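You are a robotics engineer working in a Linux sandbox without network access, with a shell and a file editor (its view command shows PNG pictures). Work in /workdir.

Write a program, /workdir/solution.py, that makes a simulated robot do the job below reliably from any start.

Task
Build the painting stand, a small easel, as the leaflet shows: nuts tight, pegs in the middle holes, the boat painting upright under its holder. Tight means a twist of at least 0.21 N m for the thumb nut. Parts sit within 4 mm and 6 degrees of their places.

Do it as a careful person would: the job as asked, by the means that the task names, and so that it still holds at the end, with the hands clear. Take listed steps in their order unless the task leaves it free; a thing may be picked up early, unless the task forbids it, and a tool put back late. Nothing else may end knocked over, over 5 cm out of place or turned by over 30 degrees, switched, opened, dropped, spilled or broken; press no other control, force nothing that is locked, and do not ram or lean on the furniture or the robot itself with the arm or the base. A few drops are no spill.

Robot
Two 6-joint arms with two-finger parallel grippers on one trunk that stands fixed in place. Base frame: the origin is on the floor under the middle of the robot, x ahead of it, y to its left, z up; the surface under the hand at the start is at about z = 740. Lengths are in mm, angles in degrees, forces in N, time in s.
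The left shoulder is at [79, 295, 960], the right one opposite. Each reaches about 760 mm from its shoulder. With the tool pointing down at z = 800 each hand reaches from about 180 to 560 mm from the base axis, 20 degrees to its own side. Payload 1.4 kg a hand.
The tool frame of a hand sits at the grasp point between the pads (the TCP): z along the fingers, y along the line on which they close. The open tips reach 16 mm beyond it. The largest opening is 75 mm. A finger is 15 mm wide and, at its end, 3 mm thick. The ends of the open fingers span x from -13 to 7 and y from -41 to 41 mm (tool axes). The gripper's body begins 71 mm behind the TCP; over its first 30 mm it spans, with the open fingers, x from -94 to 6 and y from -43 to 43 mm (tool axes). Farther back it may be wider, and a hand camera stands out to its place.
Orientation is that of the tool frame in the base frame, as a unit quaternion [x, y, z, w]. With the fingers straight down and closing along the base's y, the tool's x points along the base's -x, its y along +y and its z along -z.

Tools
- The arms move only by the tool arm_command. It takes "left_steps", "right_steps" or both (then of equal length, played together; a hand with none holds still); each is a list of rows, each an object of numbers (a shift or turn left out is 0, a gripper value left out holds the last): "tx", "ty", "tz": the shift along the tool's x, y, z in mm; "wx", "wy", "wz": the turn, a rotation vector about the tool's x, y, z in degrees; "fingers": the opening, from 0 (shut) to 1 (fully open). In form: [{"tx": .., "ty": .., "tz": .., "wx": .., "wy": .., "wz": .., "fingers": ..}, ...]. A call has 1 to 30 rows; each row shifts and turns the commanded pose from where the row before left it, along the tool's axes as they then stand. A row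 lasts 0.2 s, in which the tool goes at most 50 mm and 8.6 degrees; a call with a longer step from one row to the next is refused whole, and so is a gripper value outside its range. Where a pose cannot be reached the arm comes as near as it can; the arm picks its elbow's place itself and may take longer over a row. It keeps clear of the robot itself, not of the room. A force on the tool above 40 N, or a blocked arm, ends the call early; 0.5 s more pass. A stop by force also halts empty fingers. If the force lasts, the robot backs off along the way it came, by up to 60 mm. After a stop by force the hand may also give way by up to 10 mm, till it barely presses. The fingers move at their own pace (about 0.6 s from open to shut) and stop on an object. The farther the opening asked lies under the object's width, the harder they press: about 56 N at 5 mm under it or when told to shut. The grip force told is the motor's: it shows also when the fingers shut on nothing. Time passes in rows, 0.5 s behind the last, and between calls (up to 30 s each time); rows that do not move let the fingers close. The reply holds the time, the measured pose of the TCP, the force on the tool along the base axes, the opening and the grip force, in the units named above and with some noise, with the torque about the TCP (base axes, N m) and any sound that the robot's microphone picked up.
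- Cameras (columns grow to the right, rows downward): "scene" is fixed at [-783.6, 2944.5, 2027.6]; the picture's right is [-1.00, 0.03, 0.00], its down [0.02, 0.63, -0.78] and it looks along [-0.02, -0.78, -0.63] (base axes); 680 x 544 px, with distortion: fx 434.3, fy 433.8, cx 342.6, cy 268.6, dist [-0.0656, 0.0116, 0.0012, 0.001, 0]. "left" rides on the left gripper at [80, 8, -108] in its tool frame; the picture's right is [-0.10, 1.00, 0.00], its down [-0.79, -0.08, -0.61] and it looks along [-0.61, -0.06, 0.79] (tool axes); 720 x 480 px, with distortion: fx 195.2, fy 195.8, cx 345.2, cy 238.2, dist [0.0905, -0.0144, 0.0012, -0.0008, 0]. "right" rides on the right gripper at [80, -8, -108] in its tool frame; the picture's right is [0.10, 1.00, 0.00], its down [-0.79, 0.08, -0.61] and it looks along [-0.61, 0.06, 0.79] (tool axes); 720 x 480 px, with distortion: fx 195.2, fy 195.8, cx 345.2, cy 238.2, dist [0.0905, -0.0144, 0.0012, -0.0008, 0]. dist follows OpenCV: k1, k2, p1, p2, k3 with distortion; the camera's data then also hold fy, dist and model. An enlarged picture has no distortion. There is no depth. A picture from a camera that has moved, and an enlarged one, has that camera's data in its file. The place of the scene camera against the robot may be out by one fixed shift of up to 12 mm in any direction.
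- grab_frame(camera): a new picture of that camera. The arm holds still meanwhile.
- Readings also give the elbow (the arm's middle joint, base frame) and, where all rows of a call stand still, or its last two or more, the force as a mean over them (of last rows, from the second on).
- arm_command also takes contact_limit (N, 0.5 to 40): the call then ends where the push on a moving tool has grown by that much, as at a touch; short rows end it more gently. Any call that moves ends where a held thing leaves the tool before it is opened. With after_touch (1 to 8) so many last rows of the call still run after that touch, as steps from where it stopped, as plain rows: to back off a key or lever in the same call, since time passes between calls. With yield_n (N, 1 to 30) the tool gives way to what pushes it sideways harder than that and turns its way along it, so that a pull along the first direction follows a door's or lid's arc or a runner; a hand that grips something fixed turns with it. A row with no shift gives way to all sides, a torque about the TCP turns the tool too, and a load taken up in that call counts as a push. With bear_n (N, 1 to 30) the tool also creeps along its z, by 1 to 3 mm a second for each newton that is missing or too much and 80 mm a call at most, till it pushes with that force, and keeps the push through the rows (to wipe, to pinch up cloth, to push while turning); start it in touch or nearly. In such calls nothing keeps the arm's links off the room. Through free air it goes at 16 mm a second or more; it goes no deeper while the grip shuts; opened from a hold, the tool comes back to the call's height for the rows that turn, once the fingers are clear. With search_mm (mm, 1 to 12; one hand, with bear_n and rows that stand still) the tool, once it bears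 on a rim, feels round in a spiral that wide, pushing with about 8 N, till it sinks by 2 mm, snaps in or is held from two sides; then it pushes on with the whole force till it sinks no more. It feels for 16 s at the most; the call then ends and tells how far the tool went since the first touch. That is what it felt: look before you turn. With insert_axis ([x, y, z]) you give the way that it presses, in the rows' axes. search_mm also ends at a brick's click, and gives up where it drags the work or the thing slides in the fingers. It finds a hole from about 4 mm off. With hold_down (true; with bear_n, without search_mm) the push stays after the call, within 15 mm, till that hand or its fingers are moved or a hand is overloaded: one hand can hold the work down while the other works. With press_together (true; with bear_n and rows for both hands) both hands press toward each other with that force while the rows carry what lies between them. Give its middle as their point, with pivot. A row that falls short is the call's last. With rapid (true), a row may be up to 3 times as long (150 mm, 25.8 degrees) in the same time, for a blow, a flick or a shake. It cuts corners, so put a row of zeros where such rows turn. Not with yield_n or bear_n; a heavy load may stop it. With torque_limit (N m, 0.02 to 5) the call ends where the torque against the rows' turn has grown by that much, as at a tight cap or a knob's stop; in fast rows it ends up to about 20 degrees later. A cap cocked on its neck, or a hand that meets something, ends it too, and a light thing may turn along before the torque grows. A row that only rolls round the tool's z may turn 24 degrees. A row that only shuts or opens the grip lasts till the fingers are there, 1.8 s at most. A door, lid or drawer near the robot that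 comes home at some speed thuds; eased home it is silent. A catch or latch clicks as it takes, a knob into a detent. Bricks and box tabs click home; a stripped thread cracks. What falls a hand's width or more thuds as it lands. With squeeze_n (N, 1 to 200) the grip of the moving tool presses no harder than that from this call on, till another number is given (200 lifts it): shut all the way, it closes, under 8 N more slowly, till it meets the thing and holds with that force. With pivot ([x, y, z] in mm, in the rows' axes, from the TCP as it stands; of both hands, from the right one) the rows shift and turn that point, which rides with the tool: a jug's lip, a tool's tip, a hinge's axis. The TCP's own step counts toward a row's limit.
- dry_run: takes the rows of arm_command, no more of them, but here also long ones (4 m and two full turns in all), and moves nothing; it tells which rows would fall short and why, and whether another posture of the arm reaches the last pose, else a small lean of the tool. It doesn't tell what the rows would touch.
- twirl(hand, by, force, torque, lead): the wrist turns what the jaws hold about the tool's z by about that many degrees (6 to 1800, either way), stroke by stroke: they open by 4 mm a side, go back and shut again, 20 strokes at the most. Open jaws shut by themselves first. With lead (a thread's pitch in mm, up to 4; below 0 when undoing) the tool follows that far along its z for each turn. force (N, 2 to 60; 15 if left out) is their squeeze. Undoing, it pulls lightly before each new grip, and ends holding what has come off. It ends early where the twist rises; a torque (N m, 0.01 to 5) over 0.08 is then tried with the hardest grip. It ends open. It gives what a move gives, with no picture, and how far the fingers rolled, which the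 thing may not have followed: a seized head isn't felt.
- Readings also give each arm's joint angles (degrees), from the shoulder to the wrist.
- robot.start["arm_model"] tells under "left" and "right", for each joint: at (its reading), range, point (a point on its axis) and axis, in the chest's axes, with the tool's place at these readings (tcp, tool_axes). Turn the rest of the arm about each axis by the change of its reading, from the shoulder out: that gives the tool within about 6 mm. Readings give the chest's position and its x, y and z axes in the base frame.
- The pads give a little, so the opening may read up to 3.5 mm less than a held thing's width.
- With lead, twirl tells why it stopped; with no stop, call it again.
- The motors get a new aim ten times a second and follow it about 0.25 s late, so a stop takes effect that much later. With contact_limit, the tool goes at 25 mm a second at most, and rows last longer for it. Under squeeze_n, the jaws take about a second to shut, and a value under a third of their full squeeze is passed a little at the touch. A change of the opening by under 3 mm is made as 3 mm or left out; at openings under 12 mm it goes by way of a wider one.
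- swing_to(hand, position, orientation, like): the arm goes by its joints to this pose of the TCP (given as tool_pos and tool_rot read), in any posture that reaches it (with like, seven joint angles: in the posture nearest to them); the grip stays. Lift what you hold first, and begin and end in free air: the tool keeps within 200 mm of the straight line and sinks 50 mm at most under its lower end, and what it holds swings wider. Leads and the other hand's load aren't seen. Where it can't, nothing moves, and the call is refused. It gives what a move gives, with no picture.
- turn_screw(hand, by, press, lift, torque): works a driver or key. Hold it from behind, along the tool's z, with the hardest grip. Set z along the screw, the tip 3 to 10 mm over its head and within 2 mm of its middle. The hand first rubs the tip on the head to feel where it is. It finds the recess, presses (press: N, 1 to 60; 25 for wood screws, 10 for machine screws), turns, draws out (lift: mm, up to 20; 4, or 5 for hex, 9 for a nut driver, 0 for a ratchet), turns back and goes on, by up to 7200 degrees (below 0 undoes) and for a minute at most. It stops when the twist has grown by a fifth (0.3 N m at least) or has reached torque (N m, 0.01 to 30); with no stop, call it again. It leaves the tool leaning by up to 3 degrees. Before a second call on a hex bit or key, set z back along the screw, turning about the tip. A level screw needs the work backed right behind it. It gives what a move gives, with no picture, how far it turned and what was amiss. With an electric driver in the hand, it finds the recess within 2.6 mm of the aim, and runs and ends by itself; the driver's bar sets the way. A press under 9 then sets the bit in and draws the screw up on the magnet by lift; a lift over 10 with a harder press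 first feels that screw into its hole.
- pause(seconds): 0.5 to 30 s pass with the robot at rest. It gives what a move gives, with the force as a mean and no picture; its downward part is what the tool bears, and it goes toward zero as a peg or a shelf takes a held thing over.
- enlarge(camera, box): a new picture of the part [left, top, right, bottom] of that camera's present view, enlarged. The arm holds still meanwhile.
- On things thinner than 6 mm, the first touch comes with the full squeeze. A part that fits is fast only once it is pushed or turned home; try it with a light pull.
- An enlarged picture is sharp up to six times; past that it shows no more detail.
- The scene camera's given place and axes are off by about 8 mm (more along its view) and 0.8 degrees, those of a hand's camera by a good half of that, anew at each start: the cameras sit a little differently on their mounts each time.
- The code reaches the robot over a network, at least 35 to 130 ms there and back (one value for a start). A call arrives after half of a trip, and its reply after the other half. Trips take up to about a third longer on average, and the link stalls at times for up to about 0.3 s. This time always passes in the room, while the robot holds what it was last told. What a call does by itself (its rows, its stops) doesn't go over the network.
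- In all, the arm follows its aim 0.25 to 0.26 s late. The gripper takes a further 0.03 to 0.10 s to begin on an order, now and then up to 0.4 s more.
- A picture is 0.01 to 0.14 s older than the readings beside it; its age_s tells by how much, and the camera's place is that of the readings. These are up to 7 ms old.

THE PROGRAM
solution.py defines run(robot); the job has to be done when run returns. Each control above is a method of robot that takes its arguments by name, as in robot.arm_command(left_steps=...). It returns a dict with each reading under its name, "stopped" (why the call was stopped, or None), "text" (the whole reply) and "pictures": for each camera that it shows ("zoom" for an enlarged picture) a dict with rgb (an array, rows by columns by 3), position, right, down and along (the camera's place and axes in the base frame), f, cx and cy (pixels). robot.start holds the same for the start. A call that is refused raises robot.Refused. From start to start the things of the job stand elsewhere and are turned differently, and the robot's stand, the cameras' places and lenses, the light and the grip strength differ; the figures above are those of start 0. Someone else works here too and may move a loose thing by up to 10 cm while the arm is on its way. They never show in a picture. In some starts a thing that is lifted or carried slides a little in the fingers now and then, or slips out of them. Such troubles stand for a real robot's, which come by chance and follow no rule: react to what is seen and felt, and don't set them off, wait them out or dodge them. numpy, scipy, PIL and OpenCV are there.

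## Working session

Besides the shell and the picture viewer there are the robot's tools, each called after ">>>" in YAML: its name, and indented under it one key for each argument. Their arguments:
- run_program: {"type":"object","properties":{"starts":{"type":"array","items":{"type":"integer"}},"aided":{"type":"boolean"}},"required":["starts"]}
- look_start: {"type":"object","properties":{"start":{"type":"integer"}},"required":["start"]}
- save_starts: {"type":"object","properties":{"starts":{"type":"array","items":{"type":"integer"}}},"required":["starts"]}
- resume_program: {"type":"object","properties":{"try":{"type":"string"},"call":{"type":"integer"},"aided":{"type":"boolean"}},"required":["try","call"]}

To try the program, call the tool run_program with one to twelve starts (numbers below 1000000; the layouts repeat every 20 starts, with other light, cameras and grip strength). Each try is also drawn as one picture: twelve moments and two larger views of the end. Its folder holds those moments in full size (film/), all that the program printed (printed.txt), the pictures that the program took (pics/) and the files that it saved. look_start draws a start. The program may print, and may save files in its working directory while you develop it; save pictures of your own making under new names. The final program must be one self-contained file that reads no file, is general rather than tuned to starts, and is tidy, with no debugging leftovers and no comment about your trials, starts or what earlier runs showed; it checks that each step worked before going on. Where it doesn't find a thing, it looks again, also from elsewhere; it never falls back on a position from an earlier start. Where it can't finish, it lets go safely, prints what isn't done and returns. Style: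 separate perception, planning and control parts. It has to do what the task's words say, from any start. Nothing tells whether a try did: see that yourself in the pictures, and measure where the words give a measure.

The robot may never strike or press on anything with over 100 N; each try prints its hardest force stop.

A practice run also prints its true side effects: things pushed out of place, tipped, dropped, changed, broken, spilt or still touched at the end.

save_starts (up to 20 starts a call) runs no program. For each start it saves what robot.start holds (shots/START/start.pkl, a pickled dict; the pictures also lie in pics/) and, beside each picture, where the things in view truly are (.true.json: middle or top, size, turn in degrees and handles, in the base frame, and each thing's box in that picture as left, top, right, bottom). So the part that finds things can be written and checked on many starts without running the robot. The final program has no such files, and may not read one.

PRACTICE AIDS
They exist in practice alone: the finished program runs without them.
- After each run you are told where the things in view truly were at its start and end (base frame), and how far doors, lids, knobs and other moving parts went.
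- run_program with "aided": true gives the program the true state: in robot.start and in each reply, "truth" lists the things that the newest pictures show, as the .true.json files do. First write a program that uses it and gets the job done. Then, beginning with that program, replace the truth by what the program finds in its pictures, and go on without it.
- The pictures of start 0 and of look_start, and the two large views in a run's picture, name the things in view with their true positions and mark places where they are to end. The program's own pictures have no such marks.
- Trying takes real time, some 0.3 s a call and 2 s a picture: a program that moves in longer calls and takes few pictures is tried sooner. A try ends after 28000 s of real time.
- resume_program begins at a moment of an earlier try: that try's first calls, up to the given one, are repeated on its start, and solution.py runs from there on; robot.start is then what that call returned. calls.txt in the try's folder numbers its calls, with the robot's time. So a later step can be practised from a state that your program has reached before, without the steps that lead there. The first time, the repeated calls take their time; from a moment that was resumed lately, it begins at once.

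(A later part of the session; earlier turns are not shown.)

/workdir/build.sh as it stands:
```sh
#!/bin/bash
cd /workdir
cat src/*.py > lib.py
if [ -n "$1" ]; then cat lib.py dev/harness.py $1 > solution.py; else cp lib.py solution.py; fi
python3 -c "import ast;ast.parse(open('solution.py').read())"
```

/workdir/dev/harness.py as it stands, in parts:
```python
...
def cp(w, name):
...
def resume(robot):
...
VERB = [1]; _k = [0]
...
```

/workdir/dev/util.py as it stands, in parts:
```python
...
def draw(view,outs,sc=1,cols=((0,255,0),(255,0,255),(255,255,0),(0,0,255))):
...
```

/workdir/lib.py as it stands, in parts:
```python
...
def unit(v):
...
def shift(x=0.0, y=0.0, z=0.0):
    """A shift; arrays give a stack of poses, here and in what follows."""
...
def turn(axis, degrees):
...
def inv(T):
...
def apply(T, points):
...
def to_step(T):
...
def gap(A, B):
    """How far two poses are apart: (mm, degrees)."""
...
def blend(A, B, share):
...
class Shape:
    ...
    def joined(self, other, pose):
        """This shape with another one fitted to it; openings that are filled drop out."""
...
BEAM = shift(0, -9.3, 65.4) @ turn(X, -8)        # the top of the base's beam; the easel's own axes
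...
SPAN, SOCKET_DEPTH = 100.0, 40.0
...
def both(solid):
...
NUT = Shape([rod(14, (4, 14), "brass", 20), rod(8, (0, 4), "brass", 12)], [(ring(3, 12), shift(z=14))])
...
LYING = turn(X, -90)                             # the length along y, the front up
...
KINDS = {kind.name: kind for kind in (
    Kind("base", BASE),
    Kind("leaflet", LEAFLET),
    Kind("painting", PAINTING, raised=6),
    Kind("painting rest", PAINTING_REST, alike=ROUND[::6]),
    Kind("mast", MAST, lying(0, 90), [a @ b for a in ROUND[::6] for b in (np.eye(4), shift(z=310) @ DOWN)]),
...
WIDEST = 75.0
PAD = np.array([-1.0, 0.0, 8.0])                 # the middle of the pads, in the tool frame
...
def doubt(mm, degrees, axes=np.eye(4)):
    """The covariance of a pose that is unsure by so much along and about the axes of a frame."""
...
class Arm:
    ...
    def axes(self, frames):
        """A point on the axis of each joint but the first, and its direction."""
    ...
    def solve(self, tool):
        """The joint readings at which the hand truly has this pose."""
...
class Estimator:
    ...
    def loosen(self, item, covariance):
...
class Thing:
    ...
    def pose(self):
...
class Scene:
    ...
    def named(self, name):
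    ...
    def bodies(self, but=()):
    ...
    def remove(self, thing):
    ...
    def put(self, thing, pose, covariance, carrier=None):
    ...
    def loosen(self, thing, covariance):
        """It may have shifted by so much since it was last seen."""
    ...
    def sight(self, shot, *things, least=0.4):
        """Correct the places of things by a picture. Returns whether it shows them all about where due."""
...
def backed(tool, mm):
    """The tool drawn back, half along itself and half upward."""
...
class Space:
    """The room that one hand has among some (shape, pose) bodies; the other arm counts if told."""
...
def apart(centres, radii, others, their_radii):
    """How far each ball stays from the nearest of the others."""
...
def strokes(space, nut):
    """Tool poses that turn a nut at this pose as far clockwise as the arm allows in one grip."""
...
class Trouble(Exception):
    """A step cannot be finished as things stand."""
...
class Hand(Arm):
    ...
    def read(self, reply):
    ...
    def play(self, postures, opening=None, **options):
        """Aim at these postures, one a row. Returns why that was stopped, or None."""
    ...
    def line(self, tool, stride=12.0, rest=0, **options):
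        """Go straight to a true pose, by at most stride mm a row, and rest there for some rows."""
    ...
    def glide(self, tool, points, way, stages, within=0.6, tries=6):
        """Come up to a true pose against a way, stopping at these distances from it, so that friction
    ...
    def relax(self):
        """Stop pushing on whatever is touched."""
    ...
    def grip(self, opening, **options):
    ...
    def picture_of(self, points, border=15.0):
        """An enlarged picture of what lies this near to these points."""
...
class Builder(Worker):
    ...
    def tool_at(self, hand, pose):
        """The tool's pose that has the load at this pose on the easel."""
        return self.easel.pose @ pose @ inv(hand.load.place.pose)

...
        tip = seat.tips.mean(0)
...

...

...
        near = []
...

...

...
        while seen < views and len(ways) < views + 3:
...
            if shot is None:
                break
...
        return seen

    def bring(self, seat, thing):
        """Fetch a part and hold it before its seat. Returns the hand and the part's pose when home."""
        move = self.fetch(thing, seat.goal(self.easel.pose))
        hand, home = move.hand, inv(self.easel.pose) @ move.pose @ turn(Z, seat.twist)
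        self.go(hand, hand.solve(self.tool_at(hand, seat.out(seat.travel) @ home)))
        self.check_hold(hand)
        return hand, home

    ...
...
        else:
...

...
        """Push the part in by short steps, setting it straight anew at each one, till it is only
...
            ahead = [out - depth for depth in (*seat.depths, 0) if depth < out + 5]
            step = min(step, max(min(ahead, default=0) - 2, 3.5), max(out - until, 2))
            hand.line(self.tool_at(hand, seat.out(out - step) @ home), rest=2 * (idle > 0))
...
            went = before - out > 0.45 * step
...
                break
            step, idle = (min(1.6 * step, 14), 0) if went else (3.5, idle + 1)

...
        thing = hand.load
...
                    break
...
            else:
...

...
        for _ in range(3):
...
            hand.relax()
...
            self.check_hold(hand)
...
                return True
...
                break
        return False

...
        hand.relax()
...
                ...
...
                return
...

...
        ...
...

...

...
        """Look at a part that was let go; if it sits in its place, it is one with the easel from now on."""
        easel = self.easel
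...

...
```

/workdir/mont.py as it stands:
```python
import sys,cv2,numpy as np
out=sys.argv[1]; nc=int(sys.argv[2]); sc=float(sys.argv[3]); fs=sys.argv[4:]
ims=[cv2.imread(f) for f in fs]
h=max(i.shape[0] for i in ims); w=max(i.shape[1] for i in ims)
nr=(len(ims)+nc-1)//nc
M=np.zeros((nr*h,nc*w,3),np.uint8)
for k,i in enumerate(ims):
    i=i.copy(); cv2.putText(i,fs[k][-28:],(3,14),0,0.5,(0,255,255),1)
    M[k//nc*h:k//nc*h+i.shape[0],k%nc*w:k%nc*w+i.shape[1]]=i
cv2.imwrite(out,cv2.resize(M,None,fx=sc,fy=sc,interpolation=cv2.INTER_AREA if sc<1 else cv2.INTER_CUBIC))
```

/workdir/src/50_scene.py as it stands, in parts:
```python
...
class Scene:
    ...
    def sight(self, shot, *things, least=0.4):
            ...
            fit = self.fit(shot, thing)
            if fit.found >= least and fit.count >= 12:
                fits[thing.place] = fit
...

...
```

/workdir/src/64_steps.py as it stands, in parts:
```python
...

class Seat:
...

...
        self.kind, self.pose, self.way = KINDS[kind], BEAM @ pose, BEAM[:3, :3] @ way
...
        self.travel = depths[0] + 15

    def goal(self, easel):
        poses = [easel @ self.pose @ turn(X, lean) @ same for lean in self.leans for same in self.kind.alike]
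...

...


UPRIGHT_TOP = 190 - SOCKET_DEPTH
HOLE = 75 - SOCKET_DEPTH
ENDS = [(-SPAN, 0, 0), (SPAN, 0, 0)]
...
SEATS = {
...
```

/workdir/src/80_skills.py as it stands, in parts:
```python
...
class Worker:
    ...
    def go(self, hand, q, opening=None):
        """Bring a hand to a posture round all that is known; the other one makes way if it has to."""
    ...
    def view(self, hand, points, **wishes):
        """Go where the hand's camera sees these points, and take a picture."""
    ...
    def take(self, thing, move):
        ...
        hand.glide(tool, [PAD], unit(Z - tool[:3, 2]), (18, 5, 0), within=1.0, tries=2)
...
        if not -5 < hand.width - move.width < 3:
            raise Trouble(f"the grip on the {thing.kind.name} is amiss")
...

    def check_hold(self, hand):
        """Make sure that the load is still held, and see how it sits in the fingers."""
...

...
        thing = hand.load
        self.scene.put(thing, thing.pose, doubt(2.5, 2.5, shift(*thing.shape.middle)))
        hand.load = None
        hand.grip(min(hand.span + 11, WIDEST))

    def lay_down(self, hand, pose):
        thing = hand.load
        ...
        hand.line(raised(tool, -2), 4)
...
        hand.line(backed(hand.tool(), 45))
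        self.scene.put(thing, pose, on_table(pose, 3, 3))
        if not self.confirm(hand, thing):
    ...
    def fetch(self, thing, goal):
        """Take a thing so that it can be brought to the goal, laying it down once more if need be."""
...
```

```bash
cd /workdir && python3 - <<'E'
s=open('src/64_steps.py').read()
a=s.index('class Seat'); b=s.index('    def goal')
s=s[:a]+'''class Seat:
    """A part's place on the easel. It goes in against the way, pushed with up to force. The points in
    tips lead; they meet the easel when the part is still as far out as depths tells. A part that is
    screwed on gets its first twist as it comes, and stays out by what the thread has yet to draw."""

    def __init__(self, kind, pose, way, tips, depths, force, leans=(0,), twist=0, thread=0.0):
        self.kind, self.pose, self.way = KINDS[kind], BEAM @ pose, BEAM[:3, :3] @ way
        self.tips, self.depths, self.force = apply(self.pose, np.reshape(tips, (-1, 3))), depths, force
        self.leans, self.twist, self.thread = leans, twist, thread
        self.travel = depths[0] + 15

'''+s[b:]
a=s.index('SEATS = {')
s=s[:a]+'''SIDES = {"left": -SPAN, "right": SPAN}
SEATS = {
    **{f"{side} upright": Seat("upright", shift(x, -0.5, -SOCKET_DEPTH), Z, (0, 0, 0), [SOCKET_DEPTH], 11) for side, x in SIDES.items()},
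    "rail": Seat("rail", shift(0, -0.5, UPRIGHT_TOP), Z, ENDS, [21], 6),
    **{f"{side} nut": Seat("nut", shift(x, -0.5, UPRIGHT_TOP + 14), Z, (0, 0, 0), [7], 4, twist=90, thread=5.7) for side, x in SIDES.items()},
    "mast": Seat("mast", shift(0, -0.5, -SOCKET_DEPTH), Z, (0, 0, 0), [UPRIGHT_TOP + 14 + SOCKET_DEPTH, SOCKET_DEPTH], 11),
    **{f"{side} peg": Seat("peg", shift(x, -67.5, HOLE) @ LYING, -Y, 75 * Z, [17], 8) for side, x in SIDES.items()},
    "ledge": Seat("ledge", shift(0, -32.5, HOLE - 1.9), Z, ENDS, [12], 3, leans=(0, 4, 8)),
    "painting": Seat("painting", shift(0, -20.5, HOLE + 18.1), Z, [(-65, 0, 0), (65, 0, 0)], [9], 3),
    "holder": Seat("holder", shift(0, -11.5, HOLE + 191.1), Z, (0, 11, 7), [37], 6)}
'''
open('src/64_steps.py','w').write(s)
E
cat > src/85_build.py <<'E'


# =============================================================================
# Control: fitting the parts to the easel
# =============================================================================

SEATED = 2.5                                      # mm that a part may seem to be out and still be home
SNUG, TIGHT = 0.17, 0.31                          # N m beyond the twist of a free nut


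class Builder(Worker):
    @property
    def easel(self):
        return self.scene.named("base")[0]

    def way(self, seat):
        return self.easel.pose[:3, :3] @ seat.way

    def tool_at(self, hand, pose):
        """The tool's pose that has the load at this pose on the easel."""
        return self.easel.pose @ pose @ inv(hand.load.place.pose)

    def offset(self, thing, seat, home):
        """Where a part's tips are from home, in the easel's axes."""
        tip = seat.tips.mean(0)
        return apply(inv(self.easel.pose) @ thing.pose @ inv(home), tip) - tip

    def out(self, thing, seat, home):
        """How far a part is still out of its seat."""
        return self.offset(thing, seat, home) @ seat.way

    def joint(self, thing, seat, out):
        """Points of a part and of the easel near where they meet when it is this far out.
        Both may have given way there since they were last seen."""
        spots = apply(self.easel.pose @ seat.out(out), seat.tips)
        near = []
        for body, mm, degrees in ((self.easel, 1.8, 0.4), (thing, 0.7, 0.2)):
            self.scene.loosen(body, doubt(mm, degrees, inv(body.pose) @ shift(*spots.mean(0))))
            points = apply(body.pose, body.shape.skin)
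            points = points[apart(points, 0, spots, 0) < 70]
            near.append(points[::len(points) // 25 + 1])
        return np.vstack(near)

    def glance(self, hand, thing, seat, out):
        """See a part and the easel from where the hand is. Returns whether both showed."""
        return self.scene.sight(hand.picture_of(self.joint(thing, seat, out)), self.easel, thing)

    def watch(self, hand, thing, seat, out, views):
        """See a part and the easel from several sides. Returns how many of the views showed both."""
        points, ways, seen = self.joint(thing, seat, out), [self.way(seat)], 0
        toward = self.easel.pose[:3, :3] @ (self.rng.normal(0, 0.15), -1, 0.9)
        while seen < views and len(ways) < views + 3:
            shot = self.view(hand, points, toward=toward, distance=max(200.0, np.ptp(seat.tips[:, 0])), unlike=ways)
            if shot is None:
                break
            ways.append(unit(shot.pose[:3, 3] - points.mean(0)))
            seen += self.scene.sight(shot, self.easel, thing)
        return seen

    def bring(self, seat, thing):
        """Fetch a part and hold it before its seat. Returns the hand and the part's pose when home."""
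        move = self.fetch(thing, seat.goal(self.easel.pose))
        hand, home = move.hand, inv(self.easel.pose) @ move.pose @ turn(Z, seat.twist)
        self.go(hand, hand.solve(self.tool_at(hand, seat.out(seat.travel) @ home)))
        self.check_hold(hand)
        return hand, home

    def line_up(self, hand, seat, home, stages):
        tool = self.tool_at(hand, home)
        hand.glide(tool, apply(inv(tool) @ self.easel.pose, seat.tips), self.way(seat), stages)

    def take_aim(self, hand, seat, home, depth):
        """Learn how the held part stands to the easel, just before the two meet."""
        if seat.twist:
            for angle in (-seat.twist, 0):
                self.line_up(hand, seat, home @ turn(Z, angle), (depth + 9,))
                self.glance(hand, hand.load, seat, depth + 5)
        else:
            self.glance(hand, hand.load, seat, depth + 5)
            self.watch(hand.other, hand.load, seat, depth + 5, 2)

    def slide_in(self, hand, seat, home, until):
        """Push the part in by short steps, setting it straight anew at each one, till it is only
        this far out or bears the seat's force."""
        step, idle, out = 3.5, 0, self.out(hand.load, seat, home)
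        while out > until + 0.7 and idle < 10:
            ahead = [out - depth for depth in (*seat.depths, 0) if depth < out + 5]
            step = min(step, max(min(ahead, default=0) - 2, 3.5), max(out - until, 2))
            hand.line(self.tool_at(hand, seat.out(out - step) @ home), rest=2 * (idle > 0))
            before, out = out, self.out(hand.load, seat, home)
            print('   ',self.offset(hand.load,seat,home)@BEAM[:3,:3],round(hand.force@self.way(seat),1),hand.force.round()) if VERB[0]>1 else 0
            went = before - out > 0.45 * step
            if idle and not went and hand.force @ self.way(seat) > seat.force:
                break
            step, idle = (min(1.6 * step, 14), 0) if went else (3.5, idle + 1)

    def insert(self, hand, seat, home):
        """Bring the held part home, by way of each place where it meets the easel."""
        thing = hand.load
        self.line_up(hand, seat, home, (seat.depths[0] + 10,))
        for depth, until in zip(seat.depths, [depth + 8 for depth in seat.depths[1:]] + [seat.thread - 5]):
            for attempt in range(5):
                self.take_aim(hand, seat, home, depth)
                aside = self.rng.normal(0, 0.3 * attempt, 3)
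                aim = shift(*aside - seat.way * (aside @ seat.way)) @ home
                self.line_up(hand, seat, aim, (depth + 6, depth + 3))
                if self.push_home(hand, seat, aim, until):
                    break
                out = self.out(thing, seat, home)
                self.line_up(hand, seat, home, np.linspace(out, depth + 10, 5)[1:])
            else:
                raise Trouble(f"the {thing.kind.name} will not go in")

    def push_home(self, hand, seat, home, until):
        """Slide the part in, and again if it has slid in the fingers. Returns whether it got there."""
        for _ in range(3):
            self.slide_in(hand, seat, home, until)
            hand.relax()
            felt = self.out(hand.load, seat, home)
            self.check_hold(hand)
            out = self.out(hand.load, seat, home)
            if out < max(until, seat.thread) + SEATED:
                return True
            if out < felt + 1.5:
                break
        return False

    def screw_down(self, hand, seat, home):
        """Start the held nut on its thread, run it down stroke by stroke, and tighten it."""
        nut = hand.load
        for angle in range(30, seat.twist + 1, 30):
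            hand.line(self.tool_at(hand, seat.out(self.out(nut, seat, home) - 0.5) @ home @ turn(Z, -angle)))
        hand.relax()
        self.release(hand)
        if not self.glance(hand, nut, seat, seat.thread) or np.linalg.norm(self.offset(nut, seat, home) - seat.thread * seat.way) > 4:
            raise Trouble("the nut has not stayed on its stud")
        tools = strokes(Space(hand, self.scene.bodies(but=(nut,))), self.easel.pose @ home @ shift(z=1))
        if len(tools) < 6:
            raise Trouble("the nut is out of reach")
        free, open_width = [], hand.opening
        for _ in range(int(440 / len(tools))):
            self.regrip(hand, tools, open_width, 25)
            stopped = hand.play(hand.solve(tools[1:]), torque_limit=SNUG)
            if stopped and self.tighten(hand, seat, tools, open_width, np.median(free or [0.1])):
                hand.grip(open_width)
                return
            free.append(hand.torque @ self.way(seat))
        raise Trouble("the nut does not get tight")

    def regrip(self, hand, tools, open_width, squeeze):
        """Open, go back to the start of a stroke, and take hold of the nut again."""
        hand.grip(open_width)
        here = int(np.argmin([gap(hand.tool(), tool)[1] for tool in tools]))
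        if gap(hand.tool(), tools[here])[1] > 6:
            hand.line(tools[here])
        hand.play(hand.solve(tools[here::-1]))
        hand.glide(tools[0], [PAD], Z, (0,), within=1.5, tries=1)
        hand.grip(0, squeeze_n=squeeze)
        if abs(hand.width - NUT.size[0]) > 4:
            raise Trouble("the nut is not between the fingers")

    def tighten(self, hand, seat, tools, open_width, free):
        """Turn on by small steps till the twist is well over what is asked. Returns whether it got there."""
        self.regrip(hand, tools, open_width, 200)
        lead, twists = hand.aim - hand.q, [0.0]
        for a, b in zip(tools[:7], tools[1:]):
            for share in (0.5, 1):
                hand.play([hand.solve(blend(a, b, share)) + lead] * 3)
                twists.append(hand.torque @ self.way(seat) - free)
                if np.mean(twists[-2:]) > TIGHT:
                    break
            if np.mean(twists[-2:]) > TIGHT:
                break
        print('   twists',round(free,2),np.round(twists,2).tolist())
        hand.relax()
        return max(np.convolve(twists, (0.5, 0.5))) > TIGHT - 0.04

    def check(self, hand, seat, thing, home):
        """Look at a part that was let go; if it sits in its place, it is one with the easel from now on."""
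        easel = self.easel
        self.scene.put(thing, easel.pose @ home, doubt(2.5, 2, shift(*thing.shape.middle)))
        seen = self.glance(hand, thing, seat, seat.depths[0] / 2) or self.watch(hand, thing, seat, seat.depths[0] / 2, 1)
        middle = shift(*thing.shape.middle)
        print('result', seen, to_step(inv(easel.pose @ home @ middle) @ thing.pose @ middle))
        self.scene.remove(thing)
        easel.shape = easel.shape.joined(thing.shape, home)

    def fit(self, seat, thing):
        hand, home = self.bring(seat, thing)
        self.insert(hand, seat, home)
        if seat.twist:
            self.screw_down(hand, seat, home)
        else:
            self.release(hand)
        hand.line(backed(hand.tool(), 45))
        self.check(hand, seat, thing, home)
E
python3 - <<'E'
s=open('/workdir/src/80_skills.py').read()
a=s.index('    def let_go'); b=s.index('    def lay_down')
s=s[:a]+'''    def release(self, hand):
        """Open the fingers; the load stays where it is believed to be."""
        thing = hand.load
        self.scene.put(thing, thing.pose, doubt(2.5, 2.5, shift(*thing.shape.middle)))
        hand.load = None
        hand.grip(min(hand.span + 11, WIDEST))

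'''+s[b:]
s=s.replace("        self.let_go(hand)\n","        self.release(hand)\n        hand.line(backed(hand.tool(), 45))\n")
s=s.replace("        hand.grip(0)\n","        hand.grip(0, squeeze_n=200)\n")
open('/workdir/src/80_skills.py','w').write(s)
E
cat > dev/t9.py <<'E'
def run(robot):
    R,w,name=resume(robot)
    names=list(SEATS)
    if name=='nut down':
        seat=SEATS['left nut']; hand=w.hands[0]; nut=max(w.scene.named('nut'),key=lambda t:t.middle[2])
        print(w.tighten(hand,seat,w.tools,38,0.1)); hand.grip(38); hand.line(backed(hand.tool(),45)); w.check(hand,seat,nut,w.home); name='left nut'
    for nm in names[names.index(name)+1:names.index(UNTIL)+1]:
        seat=SEATS[nm]; VERB[0]=2 if nm in LOUD else 1
        side=1 if 'right' not in nm else -1
        w.fit(seat,max(w.scene.named(seat.kind.name),key=lambda t:side*t.middle[1]))
        cp(w,nm)
UNTIL='mast'; LOUD=('mast',)
E
./build.sh dev/t9.py
```

```text
(no output)
```

>>> resume_program:
  try: "024_start4"
  call: 372

```text
start 4: the program crashed; ended at 758 s after 55 calls; force stops 0; side effects: easel nut1 is still touched; picture: runs/026_start4/film.png
truly, at the start (base frame, mm): easel base middle [406.0, 44.0, 775.0], turned 98.0 degrees; easel upright middle [278.0, 350.0, 749.0], turned 1.0 degrees; ledge peg middle [298.0, -162.0, 758.0], turned -87.0 degrees; easel upright middle [323.0, 343.0, 749.0], turned 2.0 degrees; ledge peg middle [301.0, -223.0, 758.0], turned -87.0 degrees; easel mast middle [204.0, 387.0, 746.0], turned 3.0 degrees; cross rail middle [375.0, 340.0, 747.0], turned -92.0 degrees; canvas ledge middle [460.0, 343.0, 755.0], turned -93.0 degrees; canvas holder middle [256.0, -371.0, 751.0], turned 89.0 degrees; boat painting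 middle [498.0, -240.0, 836.0], turned -101.0 degrees; thumb nut middle [218.0, 152.0, 747.0], turned -11.0 degrees; thumb nut middle [401.0, -287.0, 747.0], turned -65.0 degrees; peg rest middle [295.0, -192.0, 749.0], turned -87.0 degrees; slotted rest middle [498.0, -240.0, 755.0], turned -101.0 degrees; leaflet middle [690.0, 331.0, 873.0], turned -81.0 degrees
truly, at the end (base frame, mm): easel base middle [412.0, 23.0, 775.0], turned -100.0 degrees; easel upright middle [395.0, -75.0, 871.0], turned 80.0 degrees; ledge peg middle [298.0, -162.0, 758.0], turned -87.0 degrees; easel upright middle [428.0, 122.0, 871.0], turned 80.0 degrees; ledge peg middle [301.0, -223.0, 758.0], turned -87.0 degrees; easel mast middle [204.0, 387.0, 746.0], turned 3.0 degrees; cross rail middle [425.0, 21.0, 962.0], turned -99.0 degrees; canvas ledge middle [460.0, 343.0, 755.0], turned -93.0 degrees; canvas holder middle [256.0, -371.0, 751.0], turned 89.0 degrees; boat painting middle [498.0, -240.0, 836.0], turned -101.0 degrees; thumb nut middle [443.0, 120.0, 976.0], turned 22.0 degrees; thumb nut middle [405.0, -83.0, 980.0], turned -27.0 degrees; peg rest middle [295.0, -192.0, 749.0], turned -87.0 degrees; slotted rest middle [498.0, -240.0, 755.0], turned -101.0 degrees
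resume 024_start4/cp_675.7_440.6.pkl 0
   twists 0.1 [0.0, 0.08, 0.04, 0.16, 0.17, 0.18, 0.2, 0.28, 0.31, 0.36]
True
  s1 l base 0.61/285 [ 0.8  0.  -0.5 -0.2 -0.2  0. ] nut 0.81/101 [-0.6 -0.1 -1.  -0.9  0.5 -1.7] x1 
result True [-0.1  0.5 -0.2 -1.   0.3 -0.6]
take nut right m=6.7 last=True at [ 391.8 -284.2  759.3] z=[ 2.5 -4.3 -8.7] w=28.0
  s2 r nut 0.75/101 [ 2.3 -1.2 -1.8 -0.7 -0.6  1.3] x4 
  s3 r nut* 0.75/89 [ 0.9 -1.5 -1.4 -0.6 -1.   0.1] x1 
  width 26.6
  s4 r nut* 0.83/90 [-0.   0.1  0.   0.1 -0.   0.2] x0 
  s5 r base 0.43/369 [-0.7 -1.7 -0.4 -0.  -0.   0.4] nut* 0.67/77 [-0.3  0.4  0.2 -0.1 -0.   0.2] x1 
  s6 r base 0.53/507 [ 1.4 -0.8  0.1  0.1 -0.2 -0.1] nut* 0.79/77 [ 0.4 -0.5 -0.3  0.1 -0.   0.2] x2 
  s7 r nut* 0.83/90 [-0.2  0.3  0.1  0.2  0.   0.2] x0 
  s8 r base 0.49/344 [-1.  -1.7  1.9 -0.  -0.1 -0.2] nut 0.27/100 [-5.5  0.4 -4.8  0.6  2.5  0.9] x2 NO
Traceback (most recent call last):
  File "solution.py", line 2000, in run
    w.fit(seat,max(w.scene.named(seat.kind.name),key=lambda t:side*t.middle[1]))
    ~~~~~^^^^^^^^^^^^^^^^^^^^^^^^^^^^^^^^^^^^^^^^^^^^^^^^^^^^^^^^^^^^^^^^^^^^^^^
  File "solution.py", line 1898, in fit
    self.screw_down(hand, seat, home)
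    ~~~~~~~~~~~~~~~^^^^^^^^^^^^^^^^^^
  File "solution.py", line 1842, in screw_down
    raise Trouble("the nut has not stayed on its stud")
<run_path>.Trouble: the nut has not stayed on its stud
```

```bash
cd /workdir && python3 mont.py v/a.png 3 0.7 runs/026_start4/s{6,7,8}.jpg; tail -22 runs/026_start4/calls.txt | awk '{printf "%s:%s ",$1,substr($4,1,3)}'
```

```text
406:arm 407:arm 408:arm 409:enl 410:arm 411:enl 412:arm 413:arm 414:arm 415:arm 416:arm 417:arm 418:arm 419:arm 420:arm 421:enl 422:arm 423:arm 424:arm 425:arm 426:arm 427:enl 
```

View /workdir/v/a.png

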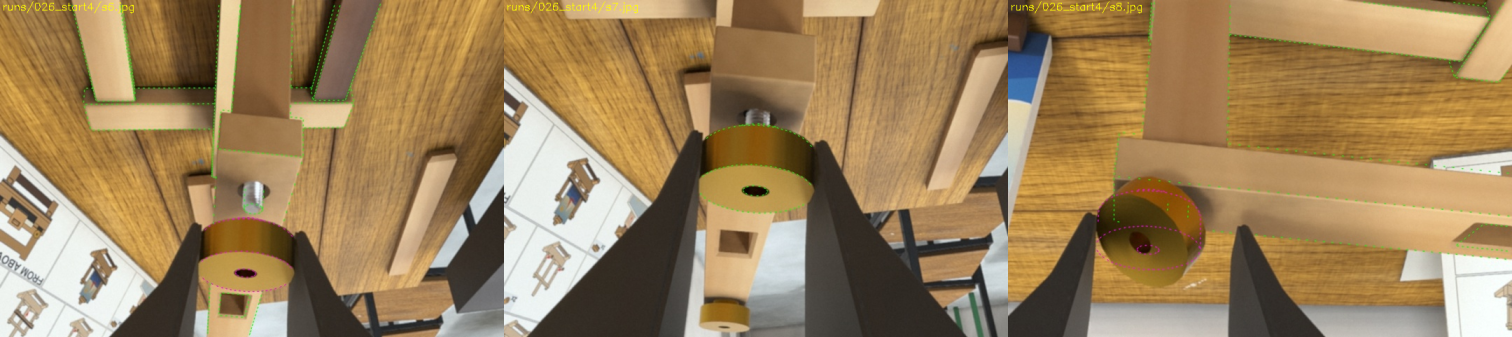

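```bash
cd /workdir && cat > dev/t8.py <<'E'
def tn(R,w):
    t=[t for t in R.truth if t['name']=='thumb nut' and t['centre'][1]<0 and t['centre'][2]>800]
    return [(x['centre'],x['yaw'],x['tilt']) for x in t]
def run(robot):
    R,w,name=resume(robot)
    if name=='nut down':
        VERB[0]=0
        seat=SEATS['left nut']; hand=w.hands[0]; nut=max(w.scene.named('nut'),key=lambda t:t.middle[2])
        print(w.tighten(hand,seat,w.tools,38,0.1)); hand.grip(38); hand.line(backed(hand.tool(),45)); w.check(hand,seat,nut,w.home)
        seat=SEATS['right nut']; hand,w.home=w.bring(seat,w.scene.named('nut')[0]); VERB[0]=2
        w.insert(hand,seat,w.home); cp(w,'rnut on')
    seat=SEATS['right nut']; hand=w.hands[1]; nut=hand.load; home=w.home; way=w.way(seat)
    def show(tag,pic=True):
        if pic: VERB[0]=0; ok=w.glance(hand,nut,seat,6)
        print(tag,w.offset(nut,seat,home)@BEAM[:3,:3],f'F{hand.force@way:.1f} T{hand.torque@way:.2f}',np.degrees(np.arccos(nut.pose[:3,2]@way)).round(1),tn(R,w) if pic else '')
    def pull(a):
        o=w.out(nut,seat,home); hand.relax()
        hand.line(w.tool_at(hand,seat.out(o+4)@home@turn(Z,-a)),rest=2); show('pull')
    def press(a):
        for k in range(4):
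            o=w.out(nut,seat,home)
            hand.line(w.tool_at(hand,seat.out(o-2.5)@home@turn(Z,-a)),rest=2)
            if hand.force@way>4: break
        show('press')
    show('start'); pull(0); press(0)
    for a in (15,30,60,90):
        hand.line(w.tool_at(hand,seat.out(w.out(nut,seat,home)-.3)@home@turn(Z,-a)),rest=2); show(a,0)
        pull(a); press(a)
E
./build.sh dev/t8.py
```

```text
(no output)
```

>>> resume_program:
  try: "024_start4"
  call: 372
  aided: true

```text
start 4: the program ran to its end; ended at 796 s after 93 calls; force stops 0; side effects: easel nut1 is still touched; picture: runs/027_start4/film.png
truly, at the start (base frame, mm): easel base middle [406.0, 44.0, 775.0], turned 98.0 degrees; easel upright middle [278.0, 350.0, 749.0], turned 1.0 degrees; ledge peg middle [298.0, -162.0, 758.0], turned -87.0 degrees; easel upright middle [323.0, 343.0, 749.0], turned 2.0 degrees; ledge peg middle [301.0, -223.0, 758.0], turned -87.0 degrees; easel mast middle [204.0, 387.0, 746.0], turned 3.0 degrees; cross rail middle [375.0, 340.0, 747.0], turned -92.0 degrees; canvas ledge middle [460.0, 343.0, 755.0], turned -93.0 degrees; canvas holder middle [256.0, -371.0, 751.0], turned 89.0 degrees; boat painting middle [498.0, -240.0, 836.0], turned -101.0 degrees; thumb nut middle [218.0, 152.0, 747.0], turned -11.0 degrees; thumb nut middle [401.0, -287.0, 747.0], turned -65.0 degrees; peg rest middle [295.0, -192.0, 749.0], turned -87.0 degrees; slotted rest middle [498.0, -240.0, 755.0], turned -101.0 degrees; leaflet middle [690.0, 331.0, 873.0], turned -81.0 degrees
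truly, at the end (base frame, mm): easel base middle [412.0, 23.0, 775.0], turned -100.0 degrees; easel upright middle [394.0, -76.0, 871.0], turned 80.0 degrees; ledge peg middle [298.0, -162.0, 758.0], turned -87.0 degrees; easel upright middle [428.0, 122.0, 871.0], turned 80.0 degrees; ledge peg middle [301.0, -223.0, 758.0], turned -87.0 degrees; easel mast middle [204.0, 387.0, 746.0], turned 3.0 degrees; cross rail middle [424.0, 21.0, 962.0], turned -100.0 degrees; canvas ledge middle [460.0, 343.0, 755.0], turned -93.0 degrees; canvas holder middle [256.0, -371.0, 751.0], turned 89.0 degrees; boat painting middle [498.0, -240.0, 836.0], turned -101.0 degrees; thumb nut middle [442.0, 119.0, 976.0], turned 24.0 degrees; thumb nut middle [409.0, -78.0, 982.0], turned -21.0 degrees; peg rest middle [295.0, -192.0, 749.0], turned -87.0 degrees; slotted rest middle [498.0, -240.0, 755.0], turned -101.0 degrees
resume 024_start4/cp_675.7_440.6.pkl 0
   twists 0.1 [0.0, 0.06, 0.06, 0.13, 0.17, 0.2, 0.23, 0.29, 0.33]
True
result True [-0.1  0.7 -0.1 -0.8  0.1 -0.5]
take nut right m=6.7 last=True at [ 391.8 -284.2  759.3] z=[ 2.5 -4.3 -8.7] w=28.0
  width 26.6
  s1 r base 0.43/355 [-1.  -4.2  1.1  0.2 -0.1  0.3] nut* 0.75/78 [-0.5  0.7  0.4 -0.4 -0.3  0.1] x6 
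  s2 r base 0.49/466 [ 1.7  1.3 -1.1 -0.  -0.1 -0.1] nut* 0.78/76 [ 0.5 -0.6 -0.5  0.1  0.   0.2] x2 
    [ 0.4 -0.1  7. ] 2.5 [4. 2. 2.]
    [-1.   0.6  6.9] 0.3 [-1. -1.  0.]
    [-1.1  0.3  6.1] 4.9 [4. 1. 4.]
  s3 r nut* 0.83/86 [ 0.1 -0.2 -0.1  0.3  0.1  0.2] x0 
CP rnut on call=423 t=751
start [-0.1 -0.   6.8] F0.3 T-0.06 0.5 [([411.0, -80.0, 983.0], 71.0, 8)]
pull [ 1.5 -2.2  9. ] F-5.4 T0.01 0.3 [([409.0, -81.0, 985.0], 71.0, 8)]
press [-0.5  0.7  6.7] F4.4 T-0.01 0.3 [([412.0, -80.0, 983.0], 71.0, 8)]
15 [-2.4  1.   6.5] F2.4 T0.05 0.9 
pull [ 2.1 -0.2  7.8] F-1.9 T0.04 0.5 [([410.0, -83.0, 984.0], 56.0, 9)]
press [-0.1 -0.5  6.4] F5.2 T-0.01 0.2 [([410.0, -80.0, 983.0], 56.0, 8)]
30 [-1.9  1.4  6.5] F3.1 T0.05 0.6 
pull [-1.3  0.5  5.6] F-4.4 T-0.01 0.3 [([410.0, -79.0, 982.0], 41.0, 8)]
press [-1.3  0.4  5.5] F2.4 T-0.06 0.5 [([409.0, -79.0, 982.0], 40.0, 8)]
60 [-1.   1.8  4.9] F1.7 T0.10 0.6 
pull [-0.7  1.   5.3] F-5.2 T0.06 0.4 [([409.0, -79.0, 982.0], 10.0, 8)]
press [-0.8  1.1  5.4] F-2.4 T0.05 0.9 [([409.0, -78.0, 982.0], 10.0, 8)]
90 [-0.2  1.9  5.6] F-2.3 T0.06 0.4 
pull [-0.4  0.   6.3] F-4.5 T-0.01 0.6 [([409.0, -78.0, 982.0], -21.0, 8)]
press [-0.2 -0.6  6.3] F4.1 T-0.05 0.6 [([409.0, -78.0, 982.0], -21.0, 8)]
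```

```bash
cd /workdir && python3 - <<'E'
s=open('src/85_build.py').read()
a=s.index('    def screw_down'); b=s.index('        hand.relax()\n        self.release(hand)')
s=s[:a]+'''    def nudge(self, hand, seat, pose, mm):
        """Aim the held part this much farther out, and read the push on it at rest."""
        hand.line(self.tool_at(hand, seat.out(self.out(hand.load, seat, pose) + mm) @ pose), rest=2)
        return hand.force @ self.way(seat)

    def catch_thread(self, hand, seat, home):
        """Turn the held nut while pressing it on its stud. Returns whether it then withstands a light pull."""
        nut = hand.load
        for angle in range(0, seat.twist + 1, 15):
            pose = home @ turn(Z, -angle)
            push = self.nudge(hand, seat, pose, -0.3)
            for _ in range(3 if angle < seat.twist else 0):
                if push < seat.force:
                    push = self.nudge(hand, seat, pose, -1.8)
        hand.relax()
        self.glance(hand, nut, seat, seat.thread)
        pressed = self.out(nut, seat, home)
        for _ in range(3):
            if self.nudge(hand, seat, pose, 3.5) < -5 or self.out(nut, seat, home) > pressed + 4:
                break
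        self.glance(hand, nut, seat, seat.thread)
        print('   pull',round(pressed,1),round(self.out(nut, seat, home),1),hand.force @ self.way(seat))
        if self.out(nut, seat, home) > pressed + 2:
            self.line_up(hand, seat, pose, (seat.depths[0] + 6,))
            return False
        hand.relax()
        self.slide_in(hand, seat, pose, seat.thread - 5)
        return True

    def screw_down(self, hand, seat, home):
        """Start the held nut on its thread, run it down stroke by stroke, and tighten it."""
        nut = hand.load
        for attempt in itertools.count():
            if self.catch_thread(hand, seat, home):
                break
            if attempt == 4:
                raise Trouble("the nut does not catch its thread")
            self.insert(hand, seat, home)
'''+s[b:]
open('src/85_build.py','w').write(s)
s=open('dev/t9.py').read()
a=s.index("    if name=='nut down'"); b=s.index("    for nm in")
s=s[:a]+'''    if name=='rnut on':
        seat=SEATS['right nut']; hand=w.hands[1]; nut=hand.load
        w.screw_down(hand,seat,w.home); hand.line(backed(hand.tool(),45)); w.check(hand,seat,nut,w.home); name='right nut'; cp(w,name)
'''+s[b:]
open('dev/t9.py','w').write(s)
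E
./build.sh dev/t9.py
```

```text
(no output)
```

>>> resume_program:
  try: "027_start4"
  call: 423

```text
start 4: the program ran to its end; ended at 1262 s after 300 calls; force stops 0; side effects: none; picture: runs/028_start4/film.png
truly, at the start (base frame, mm): easel base middle [406.0, 44.0, 775.0], turned 98.0 degrees; easel upright middle [278.0, 350.0, 749.0], turned 1.0 degrees; ledge peg middle [298.0, -162.0, 758.0], turned -87.0 degrees; easel upright middle [323.0, 343.0, 749.0], turned 2.0 degrees; ledge peg middle [301.0, -223.0, 758.0], turned -87.0 degrees; easel mast middle [204.0, 387.0, 746.0], turned 3.0 degrees; cross rail middle [375.0, 340.0, 747.0], turned -92.0 degrees; canvas ledge middle [460.0, 343.0, 755.0], turned -93.0 degrees; canvas holder middle [256.0, -371.0, 751.0], turned 89.0 degrees; boat painting middle [498.0, -240.0, 836.0], turned -101.0 degrees; thumb nut middle [218.0, 152.0, 747.0], turned -11.0 degrees; thumb nut middle [401.0, -287.0, 747.0], turned -65.0 degrees; peg rest middle [295.0, -192.0, 749.0], turned -87.0 degrees; slotted rest middle [498.0, -240.0, 755.0], turned -101.0 degrees; leaflet middle [690.0, 331.0, 873.0], turned -81.0 degrees
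truly, at the end (base frame, mm): easel base middle [411.0, 23.0, 775.0], turned -100.0 degrees; easel upright middle [394.0, -75.0, 871.0], turned 80.0 degrees; ledge peg middle [298.0, -162.0, 758.0], turned -87.0 degrees; easel upright middle [428.0, 122.0, 871.0], turned 80.0 degrees; ledge peg middle [301.0, -223.0, 758.0], turned -87.0 degrees; easel mast middle [419.0, 22.0, 920.0], turned -100.0 degrees; cross rail middle [424.0, 21.0, 962.0], turned -100.0 degrees; canvas ledge middle [460.0, 343.0, 755.0], turned -93.0 degrees; canvas holder middle [256.0, -371.0, 751.0], turned 89.0 degrees; boat painting middle [498.0, -240.0, 836.0], turned -101.0 degrees; thumb nut middle [442.0, 119.0, 976.0], turned 25.0 degrees; thumb nut middle [409.0, -78.0, 976.0], turned 37.0 degrees; peg rest middle [295.0, -192.0, 749.0], turned -87.0 degrees; slotted rest middle [498.0, -240.0, 755.0], turned -101.0 degrees
  0.5  0.   0.7] x4 NO
  s15 r base 0.39/450 [-2.3 -4.7 -0.4 -2.1  0.3  0.2] mast* 0.68/78 [ 1.8  0.2  1.7  0.2 -0.1 -0.3] x5 NO
  s16 r base 0.46/505 [-1.9  0.7 -0.7 -0.  -0.2  0.3] mast* 0.63/113 [-2.   0.3  0.2  0.4  0.1 -0.5] x4 
  s17 r base 0.39/536 [ 2.1 -0.8 -0.1  0.1  0.1 -0.4] mast* 0.36/105 [-0.9 -0.9 -1.7  0.1 -0.3  0.3] x-1 NO
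    [  0.6  -0.4 206.7] -0.5 [-1.  1. -0.]
    [ -1.1   0.6 201.4] 0.9 [ 1. -2.  1.]
    [ -1.1  -0.3 195.5] 1.8 [ 2. -2.  2.]
    [ -0.1  -0.2 191.2] -2.1 [ 2. -0. -2.]
    [ -0.2   0.1 180.2] 1.5 [ 2. -2.  1.]
    [ -0.5   1.3 165.9] 3.8 [ 3. -5.  3.]
    [  0.6  -0.4 153.5] 2.1 [ 2. -2.  2.]
    [ -0.7  -0.  138. ] 2.0 [ 2. -2.  2.]
    [  0.7   0.7 125.7] 2.9 [ 4. -5.  2.]
    [  0.6   0.1 112.5] 3.1 [ 3. -4.  2.]
    [-0.1 -0.3 97.8] 0.2 [ 1. -0.  0.]
    [ 0.4  0.3 84.2] 0.8 [ 1. -1.  1.]
    [ 0.5  0.  70.5] 0.9 [ 2. -2.  0.]
    [ 0.7 -0.1 59.1] 1.5 [ 0. -0.  2.]
    [ 0.6  1.  48.4] -3.7 [-3.  7. -3.]
  s18 l mast* 0.86/73 [ 0.1  0.9  0.5  0.1  0.  -0. ] x0 
  s19 l base 0.50/359 [-4.1 -0.6 -0.8  0.3  0.2 -1. ] mast* 0.86/73 [ 0.   0.   0.4 -0.1  0.  -0. ] x6 
  s20 r base 0.53/549 [ 3.3 -1.3  0.9  0.   0.6  0.3] mast* 0.62/138 [ 0.1  0.4 -0.6 -0.3  0.2  0.4] x5 
  s21 r base 0.37/692 [-0.1 -0.4 -1.4  0.2  0.1  0.2] mast* 0.57/99 [-3.5 -1.4 -1.5 -0.1 -0.   0.4] x7 NO
  s22 r base 0.52/524 [ 0.9  1.3  0.1 -0.  -0.1 -0.3] mast* 0.57/127 [0.6 2.1 0.3 0.  0.1 0.1] x5 
    [ 0.8  1.1 43.2] -2.9 [ 0.  1. -3.]
    [ 0.9  1.7 41.7] 1.7 [ 3. -2.  1.]
    [ 1.   1.6 41.3] 2.1 [ 2. -0.  2.]
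    [ 0.8  0.9 40.8] 2.0 [3. 0. 2.]
    [-1.  -0.9 34.1] -1.8 [ 0.  3. -2.]
    [-0.2  0.6 32.7] 3.6 [ 4. -1.  3.]
    [ 0.5  1.8 32.4] 4.4 [ 3. -2.  4.]
    [ 0.8  1.8 27.7] 1.8 [ 3. -2.  1.]
    [ 1.3  1.8 23. ] 3.0 [ 3. -1.  2.]
    [ 1.4  0.1 15.2] 2.5 [ 3. -0.  2.]
    [ 0.7 -0.3  2.2] 1.6 [4. 0. 1.]
    [ 0.6 -0.1 -0.7] 4.4 [ 8. -5.  3.]
    [ 1.3  0.6 -1.1] 3.6 [ 3. -1.  3.]
    [ 1.2  1.2 -1.2] 5.0 [ 4. -1.  4.]
    [ 1.3  1.9 -1.4] 5.5 [2. 1. 5.]
    [ 1.7  2.2 -1.8] 5.4 [1. 2. 5.]
    [ 1.7  2.1 -1.9] 4.8 [2. 2. 5.]
    [ 2.1  2.6 -2.1] 6.0 [0. 2. 6.]
    [ 2.2  2.7 -2.2] 5.6 [ 2. -1.  5.]
    [ 2.3  2.9 -2.3] 5.1 [-0.  1.  5.]
    [ 1.9  2.8 -2.3] 3.5 [1. 0. 3.]
    [ 2.6  2.  -2.5] 5.0 [ 2. -1.  5.]
  s23 l mast* 0.80/70 [-0.2 -1.5  0.4 -1.2  0.2 -0. ] x0 
  s24 l base 0.61/328 [ 0.9  3.8 -0.3 -0.2 -0.2 -0.3] mast 0.84/60 [-1.1  1.  -0.  -0.9 -0.2  0. ] x4 
result True [-1.6 -2.2 -0.1 -0.5 -0.   0.1]
CP mast call=723 t=1262
```

```bash
cd /workdir && head -24 runs/028_start4/printed.txt | cut -c1-150; python3 mont.py v/a.png 4 0.55 runs/028_start4/s{13,14,15,16,17,19,21,24}.jpg
```

```text
resume 027_start4/cp_750.8_270.7.pkl 0
  s1 r base 0.42/314 [-0.8  0.6 -0.4 -0.4  0.3  0.3] nut* 0.69/82 [-0.6  0.7  0.6 -1.2 -0.5  0.1] x10 
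  s2 r base 0.50/417 [ 0.9 -1.   2.2  0.2 -0.3 -0.5] nut* 0.65/79 [-0.2  0.3  0.1 -0.4 -0.1  0.1] x5 
   pull 7.5 11.4 -1.908932423694659
  s3 r base 0.48/384 [-0.4 -0.9  0.4  0.1 -0.1  0.1] nut* 0.67/78 [-0.2  0.2  0.1 -0.4 -0.1  0.2] x1 
  s4 r base 0.43/456 [-0.6  1.3 -3.  -0.1  0.1  0. ] nut* 0.74/75 [ 0.4 -0.4 -0.2 -0.3 -0.4  0.2] x4 
  s5 r nut* 0.84/90 [ 0.2 -0.5 -0.4  0.   0.1  0.2] x0 
  s6 r base 0.45/315 [-0.2 -1.6  0.2  0.4  0.3 -0.1] nut* 0.70/83 [-0.2  0.3  0.2 -0.5 -0.2  0.2] x4 
  s7 r base 0.45/350 [-0.3  1.   0.1 -0.4  0.1  0.4] nut* 0.71/80 [-0.2  0.2  0.2 -0.5 -0.1  0.1] x4 
   pull 6.3 6.4 -5.535263789441977
  s8 r base 0.55/341 [ 0.6 -1.   1.7  0.1 -0.2 -0.2] nut 0.60/106 [-0.  -0.   0.4 -0.6 -0.1  0.9] x2 
  [589] stopped: stopped in row 6 (right hand): the torque grew by the amount asked; the commanded pose is now the measured one
   twists 0.09 [0.0, -0.07, 0.01, -0.05, -0.03, -0.02, -0.03, -0.04, -0.04, 0.01, -0.03, 0.01, -0.0, -0.05, -0.07]
  [613] stopped: stopped in row 15 (right hand): the torque grew by the amount asked; the commanded pose is now the measured one
   twists 0.09 [0.0, 0.05, 0.07, 0.12, 0.18, 0.12, 0.09, 0.09, 0.13, 0.2, 0.32, 0.39]
  s9 r base 0.46/714 [ 1.4  1.2 -0.9 -0.1 -0.1 -0.3] nut 0.87/100 [-1.  -0.5 -1.2 -1.   0.4  1.1] x2 
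result True [ 0.5 -1.  -0.6 -1.1  0.4  0.7]
CP right nut call=633 t=1126
take mast left m=10.5 last=True at [198.7 462.4 758.7] z=[ -0.   0. -10.] w=30.0
  s10 l mast 0.90/117 [-0.8 -1.8  2.3  0.2  0.1 -0. ] x2 
  colours 0.64
  s11 l mast* 0.82/80 [-0.  -0.9  0.2 -0.5 -0.   0.1] x0 
  width 29.2
  s12 l mast* 0.87/82 [-0.1  8.7 -0.4  4.4  0.1 -0.2] x3 
```

View /workdir/v/a.png

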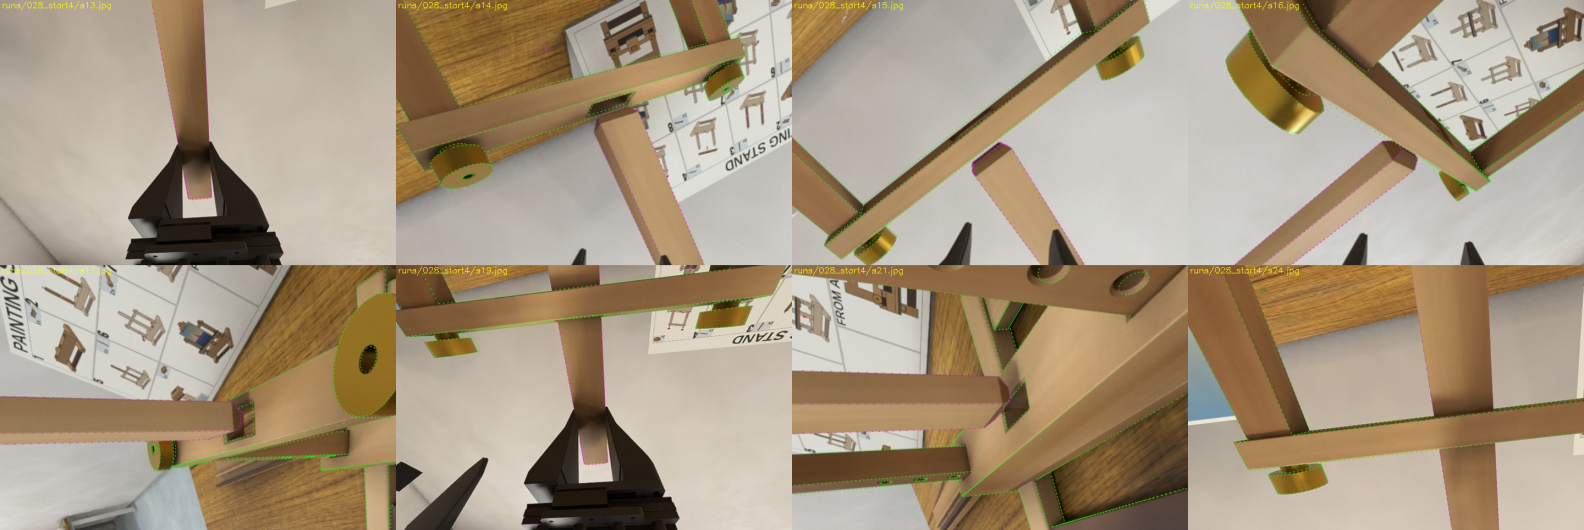

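```bash
cd /workdir && python3 - <<'E'
s=open('src/85_build.py').read()
s=s.replace("if idle and not went and hand.force @ self.way(seat) > seat.force:","if idle and not went and (hand.force @ self.way(seat) > seat.force or idle > 2 and out < 0):")
s=s.replace("free.append(hand.torque @ self.way(seat))","free.append(self.twist(hand, seat))").replace("twists.append(hand.torque @ self.way(seat) - free)","twists.append(self.twist(hand, seat) - free)")
s=s.replace('''    def regrip(''','''    def twist(self, hand, seat):
        """The torque in N m against a clockwise turn about a seat's axis."""
        lever = hand.tool()[:3, 3] - apply(self.easel.pose, seat.tips[0])
        return (hand.torque + np.cross(lever / 1000, hand.force)) @ self.way(seat)

    def regrip(''').replace("if attempt == 4:","if attempt == 7:")
open('src/85_build.py','w').write(s)
s=open('src/50_scene.py').read()
s=s.replace("if fit.found >= least and fit.count >= 12:","if fit.count >= 12 and fit.found >= least - 0.1 * min(fit.count / 400, 1):")
open('src/50_scene.py','w').write(s)
E
sed -i "s/^UNTIL=.*/UNTIL='ledge'; LOUD=('left peg','right peg','ledge')/" dev/t9.py; ./build.sh dev/t9.py
```

```text
(no output)
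```

>>> resume_program:
  try: "028_start4"
  call: 723

```text
start 4: the program crashed; ended at 1281 s after 9 calls; force stops 0; side effects: easel peg0 is still touched; easel peg rest is still touched; picture: runs/029_start4/film.png
truly, at the start (base frame, mm): easel base middle [406.0, 44.0, 775.0], turned 98.0 degrees; easel upright middle [278.0, 350.0, 749.0], turned 1.0 degrees; ledge peg middle [298.0, -162.0, 758.0], turned -87.0 degrees; easel upright middle [323.0, 343.0, 749.0], turned 2.0 degrees; ledge peg middle [301.0, -223.0, 758.0], turned -87.0 degrees; easel mast middle [204.0, 387.0, 746.0], turned 3.0 degrees; cross rail middle [375.0, 340.0, 747.0], turned -92.0 degrees; canvas ledge middle [460.0, 343.0, 755.0], turned -93.0 degrees; canvas holder middle [256.0, -371.0, 751.0], turned 89.0 degrees; boat painting middle [498.0, -240.0, 836.0], turned -101.0 degrees; thumb nut middle [218.0, 152.0, 747.0], turned -11.0 degrees; thumb nut middle [401.0, -287.0, 747.0], turned -65.0 degrees; peg rest middle [295.0, -192.0, 749.0], turned -87.0 degrees; slotted rest middle [498.0, -240.0, 755.0], turned -101.0 degrees; leaflet middle [690.0, 331.0, 873.0], turned -81.0 degrees
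truly, at the end (base frame, mm): easel base middle [412.0, 23.0, 775.0], turned -100.0 degrees; easel upright middle [395.0, -75.0, 871.0], turned 80.0 degrees; ledge peg middle [299.0, -162.0, 797.0], turned -88.0 degrees; easel upright middle [428.0, 122.0, 871.0], turned 80.0 degrees; ledge peg middle [302.0, -222.0, 787.0], turned -89.0 degrees; easel mast middle [382.0, 32.0, 903.0], turned -100.0 degrees; cross rail middle [425.0, 21.0, 962.0], turned -100.0 degrees; canvas ledge middle [460.0, 343.0, 755.0], turned -93.0 degrees; canvas holder middle [256.0, -371.0, 751.0], turned 89.0 degrees; boat painting middle [498.0, -240.0, 836.0], turned -101.0 degrees; thumb nut middle [443.0, 119.0, 976.0], turned 25.0 degrees; thumb nut middle [410.0, -78.0, 976.0], turned 37.0 degrees; peg rest middle [294.0, -192.0, 781.0], turned -87.0 degrees; slotted rest middle [498.0, -240.0, 755.0], turned -101.0 degrees
resume 028_start4/cp_1262.0_380.0.pkl 0
take peg left m=11.3 last=True at [ 263.  -167.9  764.9] z=[ -0.   0. -10.] w=20.0
  s1 l peg 0.62/110 [ 1.   2.1  3.5 -0.1  0.1 -0. ] x3 
  s2 l peg* 0.42/120 [ 0.5  0.2  1.3  0.1  1.2 -0.2] x1 
  width 18.7
Traceback (most recent call last):
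  File "solution.py", line 2038, in run
    w.fit(seat,max(w.scene.named(seat.kind.name),key=lambda t:side*t.middle[1]))
    ~~~~~^^^^^^^^^^^^^^^^^^^^^^^^^^^^^^^^^^^^^^^^^^^^^^^^^^^^^^^^^^^^^^^^^^^^^^^
  File "solution.py", line 1933, in fit
    hand, home = self.bring(seat, thing)
                 ~~~~~~~~~~^^^^^^^^^^^^^
  File "solution.py", line 1770, in bring
    self.go(hand, hand.solve(self.tool_at(hand, seat.out(seat.travel) @ home)))
    ~~~~~~~^^^^^^^^^^^^^^^^^^^^^^^^^^^^^^^^^^^^^^^^^^^^^^^^^^^^^^^^^^^^^^^^^^^^
  File "solution.py", line 1599, in go
    raise Trouble(f"the {hand.name} hand has no free way")
<run_path>.Trouble: the left hand has no free way
```

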